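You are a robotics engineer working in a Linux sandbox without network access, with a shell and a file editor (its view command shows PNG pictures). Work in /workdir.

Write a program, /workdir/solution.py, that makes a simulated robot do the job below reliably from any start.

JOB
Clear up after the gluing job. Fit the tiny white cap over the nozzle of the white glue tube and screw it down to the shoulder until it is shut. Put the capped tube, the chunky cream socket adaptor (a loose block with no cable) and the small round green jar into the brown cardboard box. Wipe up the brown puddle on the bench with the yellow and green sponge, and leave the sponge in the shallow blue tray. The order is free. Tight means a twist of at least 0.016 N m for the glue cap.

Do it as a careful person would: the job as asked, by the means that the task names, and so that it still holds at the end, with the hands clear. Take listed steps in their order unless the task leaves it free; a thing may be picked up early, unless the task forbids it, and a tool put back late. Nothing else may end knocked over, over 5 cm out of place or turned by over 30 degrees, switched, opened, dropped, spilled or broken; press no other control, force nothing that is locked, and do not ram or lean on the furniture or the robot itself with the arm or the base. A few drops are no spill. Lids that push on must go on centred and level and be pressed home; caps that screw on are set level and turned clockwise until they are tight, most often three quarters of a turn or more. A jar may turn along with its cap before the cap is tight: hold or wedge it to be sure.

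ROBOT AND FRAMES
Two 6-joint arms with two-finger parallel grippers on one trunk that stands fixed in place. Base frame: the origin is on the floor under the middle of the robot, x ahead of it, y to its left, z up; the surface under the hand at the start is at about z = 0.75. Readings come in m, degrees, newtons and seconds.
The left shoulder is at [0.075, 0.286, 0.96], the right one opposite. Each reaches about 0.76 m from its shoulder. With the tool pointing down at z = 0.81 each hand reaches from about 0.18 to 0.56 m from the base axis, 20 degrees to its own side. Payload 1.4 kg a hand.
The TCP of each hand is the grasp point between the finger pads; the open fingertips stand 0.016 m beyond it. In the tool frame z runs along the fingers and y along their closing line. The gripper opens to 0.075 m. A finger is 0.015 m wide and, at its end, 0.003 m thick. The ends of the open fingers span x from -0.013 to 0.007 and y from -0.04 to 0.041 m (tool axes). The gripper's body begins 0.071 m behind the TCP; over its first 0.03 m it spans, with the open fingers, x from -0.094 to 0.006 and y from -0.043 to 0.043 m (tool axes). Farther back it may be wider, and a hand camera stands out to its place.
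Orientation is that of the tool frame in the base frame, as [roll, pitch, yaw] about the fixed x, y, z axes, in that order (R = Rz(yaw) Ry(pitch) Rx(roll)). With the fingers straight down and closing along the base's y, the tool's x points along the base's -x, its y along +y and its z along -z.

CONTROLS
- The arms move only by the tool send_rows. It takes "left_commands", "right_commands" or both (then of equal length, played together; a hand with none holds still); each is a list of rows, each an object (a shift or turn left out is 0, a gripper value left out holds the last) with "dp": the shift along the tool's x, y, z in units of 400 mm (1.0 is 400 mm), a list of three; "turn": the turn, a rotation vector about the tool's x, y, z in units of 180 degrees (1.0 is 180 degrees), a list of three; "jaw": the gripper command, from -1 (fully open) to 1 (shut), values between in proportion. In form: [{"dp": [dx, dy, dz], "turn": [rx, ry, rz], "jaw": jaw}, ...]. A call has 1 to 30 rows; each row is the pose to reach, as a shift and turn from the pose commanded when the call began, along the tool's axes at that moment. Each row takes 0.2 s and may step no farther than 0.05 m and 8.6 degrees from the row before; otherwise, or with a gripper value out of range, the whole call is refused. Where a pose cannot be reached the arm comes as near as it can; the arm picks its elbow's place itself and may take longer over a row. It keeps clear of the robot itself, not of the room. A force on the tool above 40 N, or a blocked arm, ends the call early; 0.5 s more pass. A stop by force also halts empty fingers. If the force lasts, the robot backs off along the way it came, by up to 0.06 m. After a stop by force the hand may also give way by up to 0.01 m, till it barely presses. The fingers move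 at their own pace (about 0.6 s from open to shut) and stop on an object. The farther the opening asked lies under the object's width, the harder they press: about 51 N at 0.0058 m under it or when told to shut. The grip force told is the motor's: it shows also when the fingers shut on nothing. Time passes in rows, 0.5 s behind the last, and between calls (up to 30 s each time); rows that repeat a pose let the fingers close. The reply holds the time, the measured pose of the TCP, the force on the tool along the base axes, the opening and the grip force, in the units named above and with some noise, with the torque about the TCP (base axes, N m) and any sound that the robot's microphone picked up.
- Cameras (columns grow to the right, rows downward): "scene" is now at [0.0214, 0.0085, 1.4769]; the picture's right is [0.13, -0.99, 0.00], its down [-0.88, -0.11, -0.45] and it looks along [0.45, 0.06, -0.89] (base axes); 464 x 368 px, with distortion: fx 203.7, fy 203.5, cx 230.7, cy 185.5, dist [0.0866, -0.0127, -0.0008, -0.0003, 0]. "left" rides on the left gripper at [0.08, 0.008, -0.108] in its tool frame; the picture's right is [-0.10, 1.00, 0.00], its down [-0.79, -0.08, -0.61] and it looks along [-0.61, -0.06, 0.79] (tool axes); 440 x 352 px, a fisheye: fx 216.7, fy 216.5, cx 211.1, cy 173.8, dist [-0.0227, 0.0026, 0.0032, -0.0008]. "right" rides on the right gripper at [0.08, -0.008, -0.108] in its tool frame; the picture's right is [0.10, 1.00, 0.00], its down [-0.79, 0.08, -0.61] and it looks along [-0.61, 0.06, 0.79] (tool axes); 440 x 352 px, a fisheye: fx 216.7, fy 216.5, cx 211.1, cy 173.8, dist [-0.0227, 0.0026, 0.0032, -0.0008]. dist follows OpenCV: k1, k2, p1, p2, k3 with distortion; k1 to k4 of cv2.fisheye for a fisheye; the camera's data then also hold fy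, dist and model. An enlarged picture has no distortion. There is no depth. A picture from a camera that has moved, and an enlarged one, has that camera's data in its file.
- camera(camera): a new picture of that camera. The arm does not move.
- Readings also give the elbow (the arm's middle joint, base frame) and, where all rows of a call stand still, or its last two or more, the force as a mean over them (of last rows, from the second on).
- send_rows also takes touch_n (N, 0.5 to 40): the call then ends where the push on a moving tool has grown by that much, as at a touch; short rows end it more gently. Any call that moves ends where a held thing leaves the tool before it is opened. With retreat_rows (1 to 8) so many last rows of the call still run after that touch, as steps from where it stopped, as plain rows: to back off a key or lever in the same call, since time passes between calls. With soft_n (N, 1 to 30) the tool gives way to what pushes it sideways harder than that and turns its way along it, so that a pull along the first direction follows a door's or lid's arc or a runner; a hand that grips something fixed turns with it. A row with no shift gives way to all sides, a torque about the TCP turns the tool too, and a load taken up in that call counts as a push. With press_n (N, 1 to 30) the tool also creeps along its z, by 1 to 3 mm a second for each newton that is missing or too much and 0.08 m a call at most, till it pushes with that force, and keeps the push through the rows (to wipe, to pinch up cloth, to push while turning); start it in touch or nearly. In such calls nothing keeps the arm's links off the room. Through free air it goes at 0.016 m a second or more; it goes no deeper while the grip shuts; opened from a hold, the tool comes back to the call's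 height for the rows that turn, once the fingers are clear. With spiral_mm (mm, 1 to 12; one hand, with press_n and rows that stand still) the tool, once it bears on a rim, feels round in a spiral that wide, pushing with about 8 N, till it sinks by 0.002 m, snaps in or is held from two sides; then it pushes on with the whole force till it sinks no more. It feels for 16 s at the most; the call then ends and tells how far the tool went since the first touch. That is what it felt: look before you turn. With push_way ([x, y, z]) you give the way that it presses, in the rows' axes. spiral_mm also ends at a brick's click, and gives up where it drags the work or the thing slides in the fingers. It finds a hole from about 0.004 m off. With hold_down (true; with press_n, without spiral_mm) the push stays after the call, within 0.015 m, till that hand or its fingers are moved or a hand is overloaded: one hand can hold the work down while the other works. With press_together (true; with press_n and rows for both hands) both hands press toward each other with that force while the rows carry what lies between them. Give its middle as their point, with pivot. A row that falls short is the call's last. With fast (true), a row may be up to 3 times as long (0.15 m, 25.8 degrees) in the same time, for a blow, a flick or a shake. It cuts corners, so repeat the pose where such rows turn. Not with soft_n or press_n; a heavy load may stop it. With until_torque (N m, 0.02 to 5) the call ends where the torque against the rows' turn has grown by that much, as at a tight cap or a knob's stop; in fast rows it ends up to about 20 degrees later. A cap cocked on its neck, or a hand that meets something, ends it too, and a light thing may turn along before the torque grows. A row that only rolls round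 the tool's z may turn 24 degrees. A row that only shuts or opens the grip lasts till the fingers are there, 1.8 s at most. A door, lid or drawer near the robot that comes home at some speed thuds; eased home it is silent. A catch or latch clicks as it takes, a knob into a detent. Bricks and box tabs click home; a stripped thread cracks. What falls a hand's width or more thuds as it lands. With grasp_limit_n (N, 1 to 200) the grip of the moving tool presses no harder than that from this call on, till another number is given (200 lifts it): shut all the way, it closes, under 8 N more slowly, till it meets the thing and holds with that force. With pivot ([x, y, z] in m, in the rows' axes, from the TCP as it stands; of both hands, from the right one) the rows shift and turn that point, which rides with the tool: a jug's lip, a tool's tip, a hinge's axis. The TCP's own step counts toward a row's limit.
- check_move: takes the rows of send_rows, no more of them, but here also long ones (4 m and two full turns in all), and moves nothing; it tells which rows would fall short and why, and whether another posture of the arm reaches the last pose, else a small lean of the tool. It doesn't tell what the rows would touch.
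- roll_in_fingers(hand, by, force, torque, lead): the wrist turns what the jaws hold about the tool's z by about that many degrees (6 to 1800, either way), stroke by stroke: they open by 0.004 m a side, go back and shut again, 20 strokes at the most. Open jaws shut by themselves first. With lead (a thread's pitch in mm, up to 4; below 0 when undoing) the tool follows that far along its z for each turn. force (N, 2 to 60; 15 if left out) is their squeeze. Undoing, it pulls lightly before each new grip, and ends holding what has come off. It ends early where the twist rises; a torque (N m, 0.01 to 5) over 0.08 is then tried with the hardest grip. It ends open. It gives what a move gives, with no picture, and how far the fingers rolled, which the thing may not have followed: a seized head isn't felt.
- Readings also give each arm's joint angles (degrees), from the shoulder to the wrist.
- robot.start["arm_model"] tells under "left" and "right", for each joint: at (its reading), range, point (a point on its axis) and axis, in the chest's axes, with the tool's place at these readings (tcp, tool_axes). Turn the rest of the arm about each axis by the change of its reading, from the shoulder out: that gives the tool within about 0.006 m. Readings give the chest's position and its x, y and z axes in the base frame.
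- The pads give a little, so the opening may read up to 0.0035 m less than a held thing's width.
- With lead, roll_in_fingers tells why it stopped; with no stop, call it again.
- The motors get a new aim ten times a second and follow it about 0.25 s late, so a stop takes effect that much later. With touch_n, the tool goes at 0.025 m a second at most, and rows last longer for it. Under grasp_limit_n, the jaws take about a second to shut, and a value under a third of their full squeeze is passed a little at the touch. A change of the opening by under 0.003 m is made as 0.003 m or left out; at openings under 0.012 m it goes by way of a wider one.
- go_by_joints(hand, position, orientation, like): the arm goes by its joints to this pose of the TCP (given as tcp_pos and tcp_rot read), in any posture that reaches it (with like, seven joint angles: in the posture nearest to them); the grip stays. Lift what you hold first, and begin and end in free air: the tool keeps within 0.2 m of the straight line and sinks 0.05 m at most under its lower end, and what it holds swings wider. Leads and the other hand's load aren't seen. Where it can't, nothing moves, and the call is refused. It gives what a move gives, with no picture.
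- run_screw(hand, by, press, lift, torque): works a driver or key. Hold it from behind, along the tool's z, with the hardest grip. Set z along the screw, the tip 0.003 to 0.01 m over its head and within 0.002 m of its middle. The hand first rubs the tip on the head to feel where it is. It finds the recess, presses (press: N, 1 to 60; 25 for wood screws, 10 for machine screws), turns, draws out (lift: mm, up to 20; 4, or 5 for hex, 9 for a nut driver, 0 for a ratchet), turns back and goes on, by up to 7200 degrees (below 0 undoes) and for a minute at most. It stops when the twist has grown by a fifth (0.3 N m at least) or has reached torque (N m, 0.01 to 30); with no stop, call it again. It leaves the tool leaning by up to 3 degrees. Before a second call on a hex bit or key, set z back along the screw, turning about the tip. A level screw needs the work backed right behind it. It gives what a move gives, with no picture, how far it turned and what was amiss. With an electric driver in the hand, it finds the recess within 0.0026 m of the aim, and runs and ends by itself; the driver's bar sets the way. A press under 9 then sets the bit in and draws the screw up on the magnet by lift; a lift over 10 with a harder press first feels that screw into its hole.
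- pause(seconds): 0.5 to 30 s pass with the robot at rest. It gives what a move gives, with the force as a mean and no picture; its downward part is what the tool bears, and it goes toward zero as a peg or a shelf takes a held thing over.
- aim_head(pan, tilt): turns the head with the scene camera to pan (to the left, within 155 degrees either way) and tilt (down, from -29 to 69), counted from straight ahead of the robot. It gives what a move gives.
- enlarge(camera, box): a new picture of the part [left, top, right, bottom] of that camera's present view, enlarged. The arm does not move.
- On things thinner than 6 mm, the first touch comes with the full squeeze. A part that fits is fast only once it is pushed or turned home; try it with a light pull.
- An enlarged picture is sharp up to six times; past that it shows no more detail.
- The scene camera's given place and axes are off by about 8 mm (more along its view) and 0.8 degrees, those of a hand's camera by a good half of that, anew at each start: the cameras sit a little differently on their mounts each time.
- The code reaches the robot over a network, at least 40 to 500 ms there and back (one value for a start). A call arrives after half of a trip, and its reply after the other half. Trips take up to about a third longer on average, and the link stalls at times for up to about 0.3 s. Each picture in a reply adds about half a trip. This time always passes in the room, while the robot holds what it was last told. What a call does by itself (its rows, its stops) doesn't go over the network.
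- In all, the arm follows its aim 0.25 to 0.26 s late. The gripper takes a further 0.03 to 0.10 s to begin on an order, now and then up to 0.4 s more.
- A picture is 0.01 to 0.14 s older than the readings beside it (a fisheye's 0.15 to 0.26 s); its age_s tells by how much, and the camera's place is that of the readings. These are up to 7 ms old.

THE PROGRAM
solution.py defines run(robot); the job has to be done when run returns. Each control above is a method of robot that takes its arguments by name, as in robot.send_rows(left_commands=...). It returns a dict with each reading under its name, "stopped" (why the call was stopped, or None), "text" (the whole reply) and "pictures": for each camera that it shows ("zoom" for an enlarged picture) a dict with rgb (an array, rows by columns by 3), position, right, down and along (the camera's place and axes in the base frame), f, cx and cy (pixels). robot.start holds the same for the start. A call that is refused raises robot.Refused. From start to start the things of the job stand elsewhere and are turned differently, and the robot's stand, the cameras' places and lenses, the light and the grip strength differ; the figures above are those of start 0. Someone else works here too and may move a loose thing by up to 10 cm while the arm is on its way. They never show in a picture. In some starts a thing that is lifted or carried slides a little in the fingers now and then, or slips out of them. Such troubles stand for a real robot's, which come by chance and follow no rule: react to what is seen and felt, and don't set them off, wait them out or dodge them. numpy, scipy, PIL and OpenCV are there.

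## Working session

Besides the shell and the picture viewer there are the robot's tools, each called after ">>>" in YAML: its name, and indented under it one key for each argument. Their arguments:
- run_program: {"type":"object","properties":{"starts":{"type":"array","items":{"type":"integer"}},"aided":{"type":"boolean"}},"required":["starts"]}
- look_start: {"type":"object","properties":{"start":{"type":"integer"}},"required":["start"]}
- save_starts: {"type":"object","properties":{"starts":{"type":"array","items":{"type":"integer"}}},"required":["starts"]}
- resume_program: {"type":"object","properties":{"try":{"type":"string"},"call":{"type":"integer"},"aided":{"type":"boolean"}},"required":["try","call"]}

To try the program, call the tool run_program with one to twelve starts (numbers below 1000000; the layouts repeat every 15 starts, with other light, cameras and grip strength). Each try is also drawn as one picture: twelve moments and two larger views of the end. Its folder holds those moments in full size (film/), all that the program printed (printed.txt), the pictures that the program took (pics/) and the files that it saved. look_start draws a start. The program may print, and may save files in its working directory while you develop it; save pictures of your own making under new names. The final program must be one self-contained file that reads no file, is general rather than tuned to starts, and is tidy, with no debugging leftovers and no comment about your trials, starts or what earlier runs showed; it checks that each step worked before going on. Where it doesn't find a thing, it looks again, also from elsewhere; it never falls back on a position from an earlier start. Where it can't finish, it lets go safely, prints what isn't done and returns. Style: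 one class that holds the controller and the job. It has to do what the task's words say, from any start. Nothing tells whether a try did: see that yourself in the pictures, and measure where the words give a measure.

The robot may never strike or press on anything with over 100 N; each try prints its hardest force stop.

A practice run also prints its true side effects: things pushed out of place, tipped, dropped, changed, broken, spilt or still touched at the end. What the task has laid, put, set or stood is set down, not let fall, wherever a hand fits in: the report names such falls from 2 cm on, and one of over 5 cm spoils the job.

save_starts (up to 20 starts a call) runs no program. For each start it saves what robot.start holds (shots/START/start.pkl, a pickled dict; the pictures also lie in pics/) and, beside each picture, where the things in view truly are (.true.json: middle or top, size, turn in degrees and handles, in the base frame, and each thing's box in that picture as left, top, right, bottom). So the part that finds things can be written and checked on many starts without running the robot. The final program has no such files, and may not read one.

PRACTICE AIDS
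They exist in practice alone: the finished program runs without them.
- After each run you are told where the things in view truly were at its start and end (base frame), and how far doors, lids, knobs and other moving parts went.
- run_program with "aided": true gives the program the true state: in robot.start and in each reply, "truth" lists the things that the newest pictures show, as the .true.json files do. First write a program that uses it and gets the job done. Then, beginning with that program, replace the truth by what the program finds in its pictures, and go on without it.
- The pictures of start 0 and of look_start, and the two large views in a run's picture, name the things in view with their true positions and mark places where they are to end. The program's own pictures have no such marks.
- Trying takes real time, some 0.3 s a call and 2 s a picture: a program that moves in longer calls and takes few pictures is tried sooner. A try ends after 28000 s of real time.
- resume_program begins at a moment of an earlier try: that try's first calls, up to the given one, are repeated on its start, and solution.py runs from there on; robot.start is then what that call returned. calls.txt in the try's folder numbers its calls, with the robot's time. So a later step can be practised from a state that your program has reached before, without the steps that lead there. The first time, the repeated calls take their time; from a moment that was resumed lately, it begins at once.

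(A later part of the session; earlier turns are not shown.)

>>> run_program:
  starts: [15,17,18,19,20,21,22,23,25,26,28,29]
  aided: true

```text
start 15: the program ran to its end; ended at 58 s after 37 calls; force stops 0; side effects: sponge was laid on the spill, not wiped over it; picture: runs/018_start15/film.png
truly, at the start (base frame, m): screen glue tube middle [0.5, -0.058, 0.796], turned 89.0 degrees; box for repaired phones middle [0.429, 0.378, 0.78], turned 37.0 degrees; cream socket adaptor middle [0.5, -0.064, 0.769], turned 90.0 degrees; flux jar middle [0.52, 0.07, 0.762], turned 90.0 degrees; sponge middle [0.402, -0.338, 0.766]; parts tray top [0.52, -0.29, 0.751], turned 88.0 degrees; green flux lid middle [0.52, 0.07, 0.771], turned 90.0 degrees; parts tray middle [0.52, -0.29, 0.759], turned 90.0 degrees; yellow screwdriver middle [0.613, -0.178, 0.756], turned 87.0 degrees; hot air heat knob middle [0.569, -0.402, 0.808], turned to -0.0 degrees (shut -120.0, open 120.0); hot air station plug middle [0.61, 0.2, 0.783], turned 90.0 degrees; hot air station flex middle [0.613, -0.032, 0.757]; red screwdriver middle [0.636, -0.188, 0.756], turned 98.0 degrees; grey phone battery middle [0.645, 0.05, 0.753], turned 172.0 degrees
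truly, at the end (base frame, m): screen glue tube middle [0.5, -0.058, 0.796], turned 89.0 degrees; box for repaired phones middle [0.429, 0.378, 0.78], turned 37.0 degrees; cream socket adaptor middle [0.5, -0.064, 0.769], turned 90.0 degrees; flux jar middle [0.52, 0.07, 0.762], turned 90.0 degrees; sponge middle [0.402, -0.338, 0.766]; parts tray top [0.52, -0.29, 0.751], turned 88.0 degrees; hot air heat knob middle [0.569, -0.402, 0.808], turned to -0.0 degrees (shut -120.0, open 120.0); black phone charger middle [0.61, 0.394, 0.792], turned 90.0 degrees; soldering station plug middle [0.61, 0.491, 0.783], turned 90.0 degrees; parts tray middle [0.52, -0.29, 0.759], turned 90.0 degrees
truly, parts that move: hot air heat knob turns from -120 (shut) to 120 (open) degrees: -0 at the start, -0 to -0 on the way, -0 at the end; hot air switch turns from 12 (shut) to -12 (open) degrees: 12 at the start, 12 to 12 on the way, 12 at the end; iron heat knob turns from -120 (shut) to 120 (open) degrees: 0 at the start, 0 to 0 on the way, 0 at the end
['puddle 0.0/592', 'tube 0.9/485', 'cap 0.0/334', 'sponge 0.0/448', 'tray 0.0/417', 'jar 0.3/224', 'box 0.0/0'] {}

start 17: the program ran to its end; ended at 55 s after 37 calls; force stops 0; side effects: sponge was laid on the spill, not wiped over it; picture: runs/018_start17/film.png
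truly, at the start (base frame, m): screen glue tube middle [0.5, -0.059, 0.796], turned 89.0 degrees; box for repaired phones middle [0.44, 0.312, 0.78], turned 7.0 degrees; cream socket adaptor middle [0.5, -0.064, 0.769], turned 90.0 degrees; flux jar middle [0.52, 0.07, 0.762], turned 90.0 degrees; sponge middle [0.408, -0.319, 0.766]; parts tray top [0.52, -0.29, 0.751], turned 88.0 degrees; parts tray middle [0.52, -0.29, 0.759], turned 90.0 degrees; hot air heat knob middle [0.569, -0.402, 0.808], turned to -0.0 degrees (shut -120.0, open 120.0); green flux lid middle [0.52, 0.07, 0.771], turned 90.0 degrees; yellow screwdriver middle [0.613, -0.178, 0.756], turned 87.0 degrees; hot air station middle [0.645, -0.416, 0.817], turned -90.0 degrees; red screwdriver middle [0.636, -0.188, 0.756], turned 98.0 degrees; hot air station plug middle [0.61, 0.2, 0.783], turned 90.0 degrees; hot air handpiece middle [0.684, -0.338, 0.795], turned -180.0 degrees; hot air cradle middle [0.693, -0.338, 0.78], turned 90.0 degrees; hot air station flex middle [0.613, -0.032, 0.757]
truly, at the end (base frame, m): screen glue tube middle [0.5, -0.059, 0.796], turned 89.0 degrees; box for repaired phones middle [0.44, 0.312, 0.78], turned 7.0 degrees; cream socket adaptor middle [0.5, -0.064, 0.769], turned 90.0 degrees; flux jar middle [0.52, 0.07, 0.762], turned 90.0 degrees; sponge middle [0.408, -0.319, 0.766]; parts tray top [0.52, -0.29, 0.751], turned 88.0 degrees; hot air heat knob middle [0.569, -0.402, 0.808], turned to -0.0 degrees (shut -120.0, open 120.0); black phone charger middle [0.61, 0.394, 0.792], turned 90.0 degrees; soldering station plug middle [0.61, 0.491, 0.783], turned 90.0 degrees; parts tray middle [0.52, -0.29, 0.759], turned 90.0 degrees
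truly, parts that move: hot air heat knob turns from -120 (shut) to 120 (open) degrees: -0 at the start, -0 to -0 on the way, -0 at the end; hot air switch turns from 12 (shut) to -12 (open) degrees: 12 at the start, 12 to 12 on the way, 12 at the end
['puddle 0.0/700', 'tube 0.4/532', 'cap 0.0/335', 'sponge 0.0/443', 'tray 0.0/403', 'jar 0.3/339', 'box 0.0/72'] {}

start 18: the program ran to its end; ended at 60 s after 37 calls; force stops 0; side effects: sponge was laid on the spill, not wiped over it; picture: runs/018_start18/film.png
truly, at the start (base frame, m): screen glue tube middle [0.5, -0.059, 0.796], turned 89.0 degrees; box for repaired phones middle [0.432, 0.347, 0.78], turned -62.0 degrees; cream socket adaptor middle [0.5, -0.064, 0.769], turned 90.0 degrees; flux jar middle [0.52, 0.07, 0.762], turned 90.0 degrees; sponge middle [0.405, -0.278, 0.766]; parts tray top [0.52, -0.29, 0.751], turned 88.0 degrees; green flux lid middle [0.52, 0.07, 0.771], turned 90.0 degrees; parts tray middle [0.52, -0.29, 0.759], turned 90.0 degrees; hot air heat knob middle [0.569, -0.402, 0.808], turned to -0.0 degrees (shut -120.0, open 120.0); yellow screwdriver middle [0.613, -0.178, 0.756], turned 87.0 degrees; hot air station plug middle [0.61, 0.2, 0.783], turned 90.0 degrees; hot air station flex middle [0.613, -0.032, 0.757]; red screwdriver middle [0.636, -0.188, 0.756], turned 98.0 degrees
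truly, at the end (base frame, m): screen glue tube middle [0.5, -0.059, 0.796], turned 89.0 degrees; box for repaired phones middle [0.432, 0.347, 0.78], turned -62.0 degrees; cream socket adaptor middle [0.5, -0.064, 0.769], turned 90.0 degrees; flux jar middle [0.52, 0.07, 0.762], turned 90.0 degrees; sponge middle [0.405, -0.278, 0.766]; parts tray top [0.52, -0.29, 0.751], turned 88.0 degrees; hot air heat knob middle [0.569, -0.402, 0.808], turned to -0.0 degrees (shut -120.0, open 120.0); parts tray middle [0.52, -0.29, 0.759], turned 90.0 degrees; soldering station plug middle [0.61, 0.491, 0.783], turned 90.0 degrees; black phone charger middle [0.61, 0.394, 0.792], turned 90.0 degrees
truly, parts that move: hot air heat knob turns from -120 (shut) to 120 (open) degrees: -0 at the start, -0 to -0 on the way, -0 at the end; hot air switch turns from 12 (shut) to -12 (open) degrees: 12 at the start, 12 to 12 on the way, 12 at the end; iron heat knob turns from -120 (shut) to 120 (open) degrees: 0 at the start, 0 to 0 on the way, 0 at the end; soldering station switch turns from 12 (shut) to -12 (open) degrees: 12 at the start, 12 to 12 on the way, 12 at the end
['puddle 0.0/311', 'tube 0.6/315', 'cap 0.0/188', 'sponge 0.0/295', 'tray 0.0/216', 'jar 0.3/313', 'box 0.0/0'] {}

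start 19: the program ran to its end; ended at 49 s after 37 calls; force stops 0; side effects: sponge was laid on the spill, not wiped over it; picture: runs/018_start19/film.png
truly, at the start (base frame, m): screen glue tube middle [0.5, -0.109, 0.796], turned 89.0 degrees; box for repaired phones middle [0.427, 0.25, 0.78], turned -78.0 degrees; cream socket adaptor middle [0.5, -0.114, 0.769], turned 90.0 degrees; flux jar middle [0.52, 0.02, 0.762], turned 90.0 degrees; sponge middle [0.41, -0.3, 0.766]; parts tray top [0.409, -0.42, 0.751], turned 15.0 degrees; parts tray middle [0.409, -0.42, 0.759], turned 17.0 degrees; green flux lid middle [0.52, 0.02, 0.771], turned 90.0 degrees; hot air heat knob middle [0.569, -0.452, 0.808], turned to -0.0 degrees (shut -120.0, open 120.0); yellow screwdriver middle [0.613, -0.228, 0.756], turned 87.0 degrees; red screwdriver middle [0.636, -0.238, 0.756], turned 98.0 degrees; hot air station plug middle [0.61, 0.15, 0.783], turned 90.0 degrees; hot air station flex middle [0.613, -0.082, 0.757]; hot air station middle [0.645, -0.466, 0.817], turned -90.0 degrees; charging hub plug middle [0.61, 0.247, 0.783], turned 90.0 degrees
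truly, at the end (base frame, m): screen glue tube middle [0.5, -0.109, 0.796], turned 89.0 degrees; box for repaired phones middle [0.427, 0.25, 0.78], turned -78.0 degrees; cream socket adaptor middle [0.5, -0.114, 0.769], turned 90.0 degrees; flux jar middle [0.52, 0.02, 0.762], turned 90.0 degrees; sponge middle [0.41, -0.3, 0.766]; parts tray top [0.409, -0.42, 0.751], turned 15.0 degrees; parts tray middle [0.409, -0.42, 0.759], turned 17.0 degrees; hot air heat knob middle [0.569, -0.452, 0.808], turned to -0.0 degrees (shut -120.0, open 120.0)
truly, parts that move: hot air heat knob turns from -120 (shut) to 120 (open) degrees: -0 at the start, -0 to -0 on the way, -0 at the end; hot air switch turns from 12 (shut) to -12 (open) degrees: 12 at the start, 12 to 12 on the way, 12 at the end
['puddle 0.0/612', 'tube 0.0/638', 'cap 0.0/396', 'sponge 0.0/526', 'tray 0.0/316', 'jar 0.6/292', 'box 0.0/0'] {}

start 20: the program ran to its end; ended at 50 s after 37 calls; force stops 0; side effects: sponge was laid on the spill, not wiped over it; picture: runs/018_start20/film.png
truly, at the start (base frame, m): screen glue tube middle [0.5, -0.059, 0.796], turned 89.0 degrees; box for repaired phones middle [0.391, 0.372, 0.78], turned 174.0 degrees; cream socket adaptor middle [0.5, -0.064, 0.769], turned 90.0 degrees; flux jar middle [0.52, 0.07, 0.762], turned 90.0 degrees; sponge middle [0.353, -0.268, 0.766]; parts tray top [0.476, -0.4, 0.751], turned -28.0 degrees; parts tray middle [0.476, -0.4, 0.759], turned -26.0 degrees; green flux lid middle [0.52, 0.07, 0.771], turned 90.0 degrees; hot air heat knob middle [0.569, -0.402, 0.808], turned to -0.0 degrees (shut -120.0, open 120.0); yellow screwdriver middle [0.613, -0.178, 0.756], turned 87.0 degrees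; red screwdriver middle [0.636, -0.188, 0.756], turned 98.0 degrees; hot air station middle [0.645, -0.416, 0.817], turned -90.0 degrees; hot air station plug middle [0.61, 0.2, 0.783], turned 90.0 degrees; hot air station flex middle [0.613, -0.032, 0.757]; hot air handpiece middle [0.684, -0.338, 0.795], turned -180.0 degrees
truly, at the end (base frame, m): screen glue tube middle [0.5, -0.059, 0.796], turned 89.0 degrees; box for repaired phones middle [0.391, 0.372, 0.78], turned 174.0 degrees; cream socket adaptor middle [0.5, -0.064, 0.769], turned 90.0 degrees; flux jar middle [0.52, 0.07, 0.762], turned 90.0 degrees; sponge middle [0.353, -0.268, 0.766]; parts tray top [0.476, -0.4, 0.751], turned -28.0 degrees; parts tray middle [0.476, -0.4, 0.759], turned -26.0 degrees; hot air heat knob middle [0.569, -0.402, 0.808], turned to -0.0 degrees (shut -120.0, open 120.0); black phone charger middle [0.61, 0.394, 0.792], turned 90.0 degrees; soldering station plug middle [0.61, 0.491, 0.783], turned 90.0 degrees
truly, parts that move: hot air heat knob turns from -120 (shut) to 120 (open) degrees: -0 at the start, -0 to -0 on the way, -0 at the end; hot air switch turns from 12 (shut) to -12 (open) degrees: 12 at the start, 12 to 12 on the way, 12 at the end; iron heat knob turns from -120 (shut) to 120 (open) degrees: 0 at the start, 0 to 0 on the way, 0 at the end
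['puddle 0.0/715', 'tube 0.2/943', 'cap 0.0/499', 'sponge 0.0/431', 'tray 0.3/335', 'jar 0.3/164', 'box 0.0/0'] {}

start 21: the program ran to its end; ended at 57 s after 37 calls; force stops 0; side effects: sponge was laid on the spill, not wiped over it; picture: runs/018_start21/film.png
truly, at the start (base frame, m): screen glue tube middle [0.5, -0.058, 0.796], turned 89.0 degrees; box for repaired phones middle [0.424, 0.316, 0.78], turned -51.0 degrees; cream socket adaptor middle [0.5, -0.064, 0.769], turned 90.0 degrees; flux jar middle [0.52, 0.07, 0.762], turned 90.0 degrees; sponge middle [0.408, -0.378, 0.766]; parts tray top [0.506, -0.236, 0.751], turned -173.0 degrees; parts tray middle [0.506, -0.236, 0.759], turned -171.0 degrees; green flux lid middle [0.52, 0.07, 0.771], turned 90.0 degrees; hot air heat knob middle [0.569, -0.402, 0.808], turned to -0.0 degrees (shut -120.0, open 120.0); yellow screwdriver middle [0.613, -0.178, 0.756], turned 87.0 degrees; hot air station plug middle [0.61, 0.2, 0.783], turned 90.0 degrees; red screwdriver middle [0.636, -0.188, 0.756], turned 98.0 degrees; hot air station flex middle [0.613, -0.032, 0.757]
truly, at the end (base frame, m): screen glue tube middle [0.5, -0.058, 0.796], turned 89.0 degrees; box for repaired phones middle [0.424, 0.316, 0.78], turned -51.0 degrees; cream socket adaptor middle [0.5, -0.064, 0.769], turned 90.0 degrees; flux jar middle [0.52, 0.07, 0.762], turned 90.0 degrees; sponge middle [0.408, -0.378, 0.766]; parts tray top [0.506, -0.236, 0.751], turned -173.0 degrees; hot air heat knob middle [0.569, -0.402, 0.808], turned to -0.0 degrees (shut -120.0, open 120.0); black phone charger middle [0.61, 0.394, 0.792], turned 90.0 degrees; soldering station plug middle [0.61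, 0.491, 0.783], turned 90.0 degrees; parts tray middle [0.506, -0.236, 0.759], turned -171.0 degrees
truly, parts that move: hot air heat knob turns from -120 (shut) to 120 (open) degrees: -0 at the start, -0 to -0 on the way, -0 at the end; hot air switch turns from 12 (shut) to -12 (open) degrees: 12 at the start, 12 to 12 on the way, 12 at the end
['puddle 0.0/412', 'tube 0.8/330', 'cap 0.2/266', 'sponge 0.0/204', 'tray 0.0/377', 'jar 0.3/314', 'box 0.0/0'] {}

start 22: the program ran to its end; ended at 56 s after 37 calls; force stops 0; side effects: sponge was laid on the spill, not wiped over it; picture: runs/018_start22/film.png
truly, at the start (base frame, m): screen glue tube middle [0.5, -0.058, 0.796], turned 89.0 degrees; box for repaired phones middle [0.402, 0.26, 0.78], turned 54.0 degrees; cream socket adaptor middle [0.5, -0.064, 0.769], turned 90.0 degrees; flux jar middle [0.52, 0.07, 0.762], turned 90.0 degrees; sponge middle [0.381, -0.374, 0.766]; parts tray top [0.512, -0.261, 0.751], turned 88.0 degrees; green flux lid middle [0.52, 0.07, 0.771], turned 90.0 degrees; parts tray middle [0.512, -0.261, 0.759], turned 90.0 degrees; yellow screwdriver middle [0.613, -0.178, 0.756], turned 87.0 degrees; hot air heat knob middle [0.569, -0.402, 0.808], turned to -0.0 degrees (shut -120.0, open 120.0); hot air station flex middle [0.613, -0.032, 0.757]; hot air station plug middle [0.61, 0.2, 0.783], turned 90.0 degrees; red screwdriver middle [0.636, -0.188, 0.756], turned 98.0 degrees; grey phone battery middle [0.645, 0.05, 0.753], turned 172.0 degrees
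truly, at the end (base frame, m): screen glue tube middle [0.5, -0.058, 0.796], turned 89.0 degrees; box for repaired phones middle [0.402, 0.26, 0.78], turned 54.0 degrees; cream socket adaptor middle [0.5, -0.064, 0.769], turned 90.0 degrees; flux jar middle [0.52, 0.07, 0.762], turned 90.0 degrees; sponge middle [0.381, -0.374, 0.766]; parts tray top [0.512, -0.261, 0.751], turned 88.0 degrees; hot air heat knob middle [0.569, -0.402, 0.808], turned to -0.0 degrees (shut -120.0, open 120.0); soldering station plug middle [0.61, 0.491, 0.783], turned 90.0 degrees; black phone charger middle [0.61, 0.394, 0.792], turned 90.0 degrees; parts tray middle [0.512, -0.261, 0.759], turned 90.0 degrees
truly, parts that move: hot air heat knob turns from -120 (shut) to 120 (open) degrees: -0 at the start, -0 to -0 on the way, -0 at the end; hot air switch turns from 12 (shut) to -12 (open) degrees: 12 at the start, 12 to 12 on the way, 12 at the end
['puddle 0.0/573', 'tube 0.5/642', 'cap 0.1/346', 'sponge 0.0/351', 'tray 0.0/445', 'jar 0.3/294', 'box 0.0/0'] {}

start 23: the program ran to its end; ended at 67 s after 37 calls; force stops 0; side effects: sponge was laid on the spill, not wiped over it; picture: runs/018_start23/film.png
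truly, at the start (base frame, m): screen glue tube middle [0.5, -0.109, 0.796], turned 89.0 degrees; box for repaired phones middle [0.413, 0.293, 0.78], turned -27.0 degrees; cream socket adaptor middle [0.5, -0.114, 0.769], turned 90.0 degrees; flux jar middle [0.52, 0.02, 0.762], turned 90.0 degrees; sponge middle [0.379, -0.367, 0.766]; parts tray top [0.479, -0.441, 0.751], turned -102.0 degrees; green flux lid middle [0.52, 0.02, 0.771], turned 90.0 degrees; parts tray middle [0.479, -0.441, 0.759], turned -100.0 degrees; hot air heat knob middle [0.569, -0.452, 0.808], turned to -0.0 degrees (shut -120.0, open 120.0); yellow screwdriver middle [0.613, -0.228, 0.756], turned 87.0 degrees; hot air station plug middle [0.61, 0.15, 0.783], turned 90.0 degrees; red screwdriver middle [0.636, -0.238, 0.756], turned 98.0 degrees; hot air station flex middle [0.613, -0.082, 0.757]; charging hub plug middle [0.61, 0.247, 0.783], turned 90.0 degrees; hot air station middle [0.645, -0.466, 0.817], turned -90.0 degrees
truly, at the end (base frame, m): screen glue tube middle [0.5, -0.109, 0.796], turned 89.0 degrees; box for repaired phones middle [0.413, 0.293, 0.78], turned -27.0 degrees; cream socket adaptor middle [0.5, -0.114, 0.769], turned 90.0 degrees; flux jar middle [0.52, 0.02, 0.762], turned 90.0 degrees; sponge middle [0.379, -0.367, 0.766]; parts tray top [0.479, -0.441, 0.751], turned -102.0 degrees; parts tray middle [0.479, -0.441, 0.759], turned -100.0 degrees; hot air heat knob middle [0.569, -0.452, 0.808], turned to -0.0 degrees (shut -120.0, open 120.0); soldering station plug middle [0.61, 0.441, 0.783], turned 90.0 degrees; black phone charger middle [0.61, 0.344, 0.792], turned 90.0 degrees; hot air station middle [0.645, -0.466, 0.817], turned -90.0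 degrees
truly, parts that move: hot air heat knob turns from -120 (shut) to 120 (open) degrees: -0 at the start, -0 to -0 on the way, -0 at the end; hot air switch turns from 12 (shut) to -12 (open) degrees: 12 at the start, 12 to 12 on the way, 12 at the end; iron heat knob turns from -120 (shut) to 120 (open) degrees: 0 at the start, 0 to 0 on the way, 0 at the end
['puddle 0.0/491', 'tube 0.1/506', 'cap 0.0/313', 'sponge 0.0/319', 'tray 0.0/106', 'jar 0.6/249', 'box 0.0/0'] {}

start 25: the program ran to its end; ended at 72 s after 37 calls; force stops 0; side effects: sponge was laid on the spill, not wiped over it; picture: runs/018_start25/film.png
truly, at the start (base frame, m): screen glue tube middle [0.5, -0.058, 0.796], turned 89.0 degrees; box for repaired phones middle [0.465, 0.361, 0.78], turned 94.0 degrees; cream socket adaptor middle [0.5, -0.064, 0.769], turned 90.0 degrees; flux jar middle [0.52, 0.07, 0.762], turned 90.0 degrees; sponge middle [0.413, -0.347, 0.766]; parts tray top [0.52, -0.29, 0.751], turned 88.0 degrees; green flux lid middle [0.52, 0.07, 0.771], turned 90.0 degrees; parts tray middle [0.52, -0.29, 0.759], turned 90.0 degrees; hot air heat knob middle [0.569, -0.402, 0.808], turned to -0.0 degrees (shut -120.0, open 120.0); yellow screwdriver middle [0.613, -0.178, 0.756], turned 87.0 degrees; hot air station plug middle [0.61, 0.2, 0.783], turned 90.0 degrees; hot air station flex middle [0.613, -0.032, 0.757]; red screwdriver middle [0.636, -0.188, 0.756], turned 98.0 degrees
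truly, at the end (base frame, m): screen glue tube middle [0.5, -0.058, 0.796], turned 89.0 degrees; box for repaired phones middle [0.465, 0.361, 0.78], turned 94.0 degrees; cream socket adaptor middle [0.5, -0.064, 0.769], turned 90.0 degrees; flux jar middle [0.52, 0.07, 0.762], turned 90.0 degrees; sponge middle [0.413, -0.347, 0.766]; parts tray top [0.52, -0.29, 0.751], turned 88.0 degrees; hot air heat knob middle [0.569, -0.402, 0.808], turned to -0.0 degrees (shut -120.0, open 120.0); soldering station plug middle [0.61, 0.491, 0.783], turned 90.0 degrees; black phone charger middle [0.61, 0.394, 0.792], turned 90.0 degrees; parts tray middle [0.52, -0.29, 0.759], turned 90.0 degrees
truly, parts that move: hot air heat knob turns from -120 (shut) to 120 (open) degrees: -0 at the start, -0 to -0 on the way, -0 at the end; hot air switch turns from 12 (shut) to -12 (open) degrees: 12 at the start, 12 to 12 on the way, 12 at the end; iron heat knob turns from -120 (shut) to 120 (open) degrees: 0 at the start, 0 to 0 on the way, 0 at the end
['puddle 0.0/713', 'tube 0.3/528', 'cap 0.0/367', 'sponge 0.0/441', 'tray 0.0/426', 'jar 0.3/272', 'box 0.0/0'] {}

start 26: the program ran to its end; ended at 48 s after 37 calls; force stops 0; side effects: sponge was laid on the spill, not wiped over it; picture: runs/018_start26/film.png
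truly, at the start (base frame, m): screen glue tube middle [0.45, -0.059, 0.796], turned 89.0 degrees; box for repaired phones middle [0.386, 0.237, 0.78], turned -121.0 degrees; cream socket adaptor middle [0.45, -0.064, 0.769], turned 90.0 degrees; flux jar middle [0.47, 0.07, 0.762], turned 90.0 degrees; sponge middle [0.289, -0.311, 0.766]; parts tray top [0.429, -0.399, 0.751], turned 58.0 degrees; green flux lid middle [0.47, 0.07, 0.771], turned 90.0 degrees; parts tray middle [0.429, -0.399, 0.759], turned 60.0 degrees; hot air heat knob middle [0.519, -0.402, 0.808], turned to -0.0 degrees (shut -120.0, open 120.0); yellow screwdriver middle [0.563, -0.178, 0.756], turned 87.0 degrees; hot air switch middle [0.524, -0.445, 0.807], turned to 12.0 degrees (shut 12.0, open -12.0); red screwdriver middle [0.586, -0.188, 0.756], turned 98.0 degrees; hot air station middle [0.595, -0.416, 0.817], turned -90.0 degrees; hot air station flex middle [0.563, -0.032, 0.757]; hot air station plug middle [0.56, 0.2, 0.783], turned 90.0 degrees; hot air handpiece middle [0.634, -0.338, 0.795], turned -180.0 degrees
truly, at the end (base frame, m): screen glue tube middle [0.45, -0.059, 0.796], turned 89.0 degrees; box for repaired phones middle [0.386, 0.237, 0.78], turned -121.0 degrees; cream socket adaptor middle [0.45, -0.064, 0.769], turned 90.0 degrees; flux jar middle [0.47, 0.07, 0.762], turned 90.0 degrees; sponge middle [0.289, -0.311, 0.766]; parts tray top [0.429, -0.399, 0.751], turned 58.0 degrees; parts tray middle [0.429, -0.399, 0.759], turned 60.0 degrees; hot air heat knob middle [0.519, -0.402, 0.808], turned to -0.0 degrees (shut -120.0, open 120.0); soldering station plug middle [0.56, 0.491, 0.783], turned 90.0 degrees; black phone charger middle [0.56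, 0.394, 0.792], turned 90.0 degrees; hot air station middle [0.595, -0.416, 0.817], turned -90.0 degrees; charging hub plug middle [0.56, 0.297, 0.783], turned 90.0 degrees; soldering station switch middle [0.562, 0.643, 0.779], turned to 12.0 degrees (shut 12.0, open -12.0)
truly, parts that move: hot air heat knob turns from -120 (shut) to 120 (open) degrees: -0 at the start, -0 to -0 on the way, -0 at the end; hot air switch turns from 12 (shut) to -12 (open) degrees: 12 at the start, 12 to 12 on the way, 12 at the end; soldering station switch turns from 12 (shut) to -12 (open) degrees: 12 at the start, 12 to 12 on the way, 12 at the end
['puddle 0.0/146', 'tube 0.0/158', 'cap 0.0/111', 'sponge 0.0/40', 'tray 0.0/50', 'jar 0.0/203', 'box 0.0/41'] {}

start 28: the program ran to its end; ended at 46 s after 37 calls; force stops 0; side effects: sponge was laid on the spill, not wiped over it; picture: runs/018_start28/film.png
truly, at the start (base frame, m): screen glue tube middle [0.45, -0.058, 0.796], turned 89.0 degrees; box for repaired phones middle [0.372, 0.37, 0.78], turned -16.0 degrees; cream socket adaptor middle [0.45, -0.064, 0.769], turned 90.0 degrees; flux jar middle [0.47, 0.07, 0.762], turned 90.0 degrees; sponge middle [0.386, -0.241, 0.766]; parts tray top [0.419, -0.391, 0.751], turned -45.0 degrees; green flux lid middle [0.47, 0.07, 0.771], turned 90.0 degrees; parts tray middle [0.419, -0.391, 0.759], turned -43.0 degrees; hot air heat knob middle [0.519, -0.402, 0.808], turned to -0.0 degrees (shut -120.0, open 120.0); yellow screwdriver middle [0.563, -0.178, 0.756], turned 87.0 degrees; red screwdriver middle [0.586, -0.188, 0.756], turned 98.0 degrees; hot air station middle [0.595, -0.416, 0.817], turned -90.0 degrees; hot air station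 plug middle [0.56, 0.2, 0.783], turned 90.0 degrees; hot air station flex middle [0.563, -0.032, 0.757]; grey phone battery middle [0.595, 0.05, 0.753], turned 172.0 degrees; hot air handpiece middle [0.634, -0.338, 0.795], turned -180.0 degrees
truly, at the end (base frame, m): screen glue tube middle [0.45, -0.058, 0.796], turned 89.0 degrees; box for repaired phones middle [0.372, 0.37, 0.78], turned -16.0 degrees; cream socket adaptor middle [0.45, -0.064, 0.769], turned 90.0 degrees; flux jar middle [0.47, 0.07, 0.762], turned 90.0 degrees; sponge middle [0.386, -0.241, 0.766]; parts tray top [0.419, -0.391, 0.751], turned -45.0 degrees; parts tray middle [0.419, -0.391, 0.759], turned -43.0 degrees; hot air heat knob middle [0.519, -0.402, 0.808], turned to -0.0 degrees (shut -120.0, open 120.0); soldering station plug middle [0.56, 0.491, 0.783], turned 90.0 degrees; black phone charger middle [0.56, 0.394, 0.792], turned 90.0 degrees; hot air station middle [0.595, -0.416, 0.817], turned -90.0 degrees; charging hub plug middle [0.56, 0.297, 0.783], turned 90.0 degrees; soldering station switch middle [0.562, 0.643, 0.779], turned to 12.0 degrees (shut 12.0, open -12.0); iron heat knob middle [0.557, 0.684, 0.78], turned to 0.0 degrees (shut -120.0, open 120.0)
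truly, parts that move: hot air heat knob turns from -120 (shut) to 120 (open) degrees: -0 at the start, -0 to -0 on the way, -0 at the end; soldering station switch turns from 12 (shut) to -12 (open) degrees: 12 at the start, 12 to 12 on the way, 12 at the end; hot air switch turns from 12 (shut) to -12 (open) degrees: 12 at the start, 12 to 12 on the way, 12 at the end; iron heat knob turns from -120 (shut) to 120 (open) degrees: 0 at the start, 0 to 0 on the way, 0 at the end
['puddle 0.0/320', 'tube 0.1/361', 'cap 0.1/194', 'sponge 0.0/239', 'tray 0.9/187', 'jar 0.0/341', 'box 0.0/53'] {}

start 29: the program ran to its end; ended at 56 s after 37 calls; force stops 0; side effects: sponge was laid on the spill, not wiped over it; picture: runs/018_start29/film.png
truly, at the start (base frame, m): screen glue tube middle [0.5, -0.059, 0.796], turned 89.0 degrees; box for repaired phones middle [0.4, 0.259, 0.78], turned 151.0 degrees; cream socket adaptor middle [0.5, -0.064, 0.769], turned 90.0 degrees; flux jar middle [0.52, 0.07, 0.762], turned 90.0 degrees; sponge middle [0.449, -0.264, 0.766]; parts tray top [0.473, -0.403, 0.751], turned 162.0 degrees; green flux lid middle [0.52, 0.07, 0.771], turned 90.0 degrees; parts tray middle [0.473, -0.403, 0.759], turned 164.0 degrees; hot air heat knob middle [0.569, -0.402, 0.808], turned to -0.0 degrees (shut -120.0, open 120.0); yellow screwdriver middle [0.613, -0.178, 0.756], turned 87.0 degrees; red screwdriver middle [0.636, -0.188, 0.756], turned 98.0 degrees; hot air station middle [0.645, -0.416, 0.817], turned -90.0 degrees; hot air station flex middle [0.613, -0.032, 0.757]; hot air station plug middle [0.61, 0.2, 0.783], turned 90.0 degrees; hot air handpiece middle [0.684, -0.338, 0.795], turned -180.0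 degrees; grey phone battery middle [0.645, 0.05, 0.753], turned 172.0 degrees
truly, at the end (base frame, m): screen glue tube middle [0.5, -0.059, 0.796], turned 89.0 degrees; box for repaired phones middle [0.4, 0.259, 0.78], turned 151.0 degrees; cream socket adaptor middle [0.5, -0.064, 0.769], turned 90.0 degrees; flux jar middle [0.52, 0.07, 0.762], turned 90.0 degrees; sponge middle [0.449, -0.264, 0.766]; parts tray top [0.473, -0.403, 0.751], turned 162.0 degrees; parts tray middle [0.473, -0.403, 0.759], turned 164.0 degrees; hot air heat knob middle [0.569, -0.402, 0.808], turned to -0.0 degrees (shut -120.0, open 120.0); black phone charger middle [0.61, 0.394, 0.792], turned 90.0 degrees; soldering station plug middle [0.61, 0.491, 0.783], turned 90.0 degrees
truly, parts that move: hot air heat knob turns from -120 (shut) to 120 (open) degrees: -0 at the start, -0 to -0 on the way, -0 at the end; hot air switch turns from 12 (shut) to -12 (open) degrees: 12 at the start, 12 to 12 on the way, 12 at the end
['puddle 0.0/557', 'tube 0.3/514', 'cap 0.1/317', 'sponge 0.0/483', 'tray 0.3/186', 'jar 0.3/321', 'box 0.0/42'] {}
```

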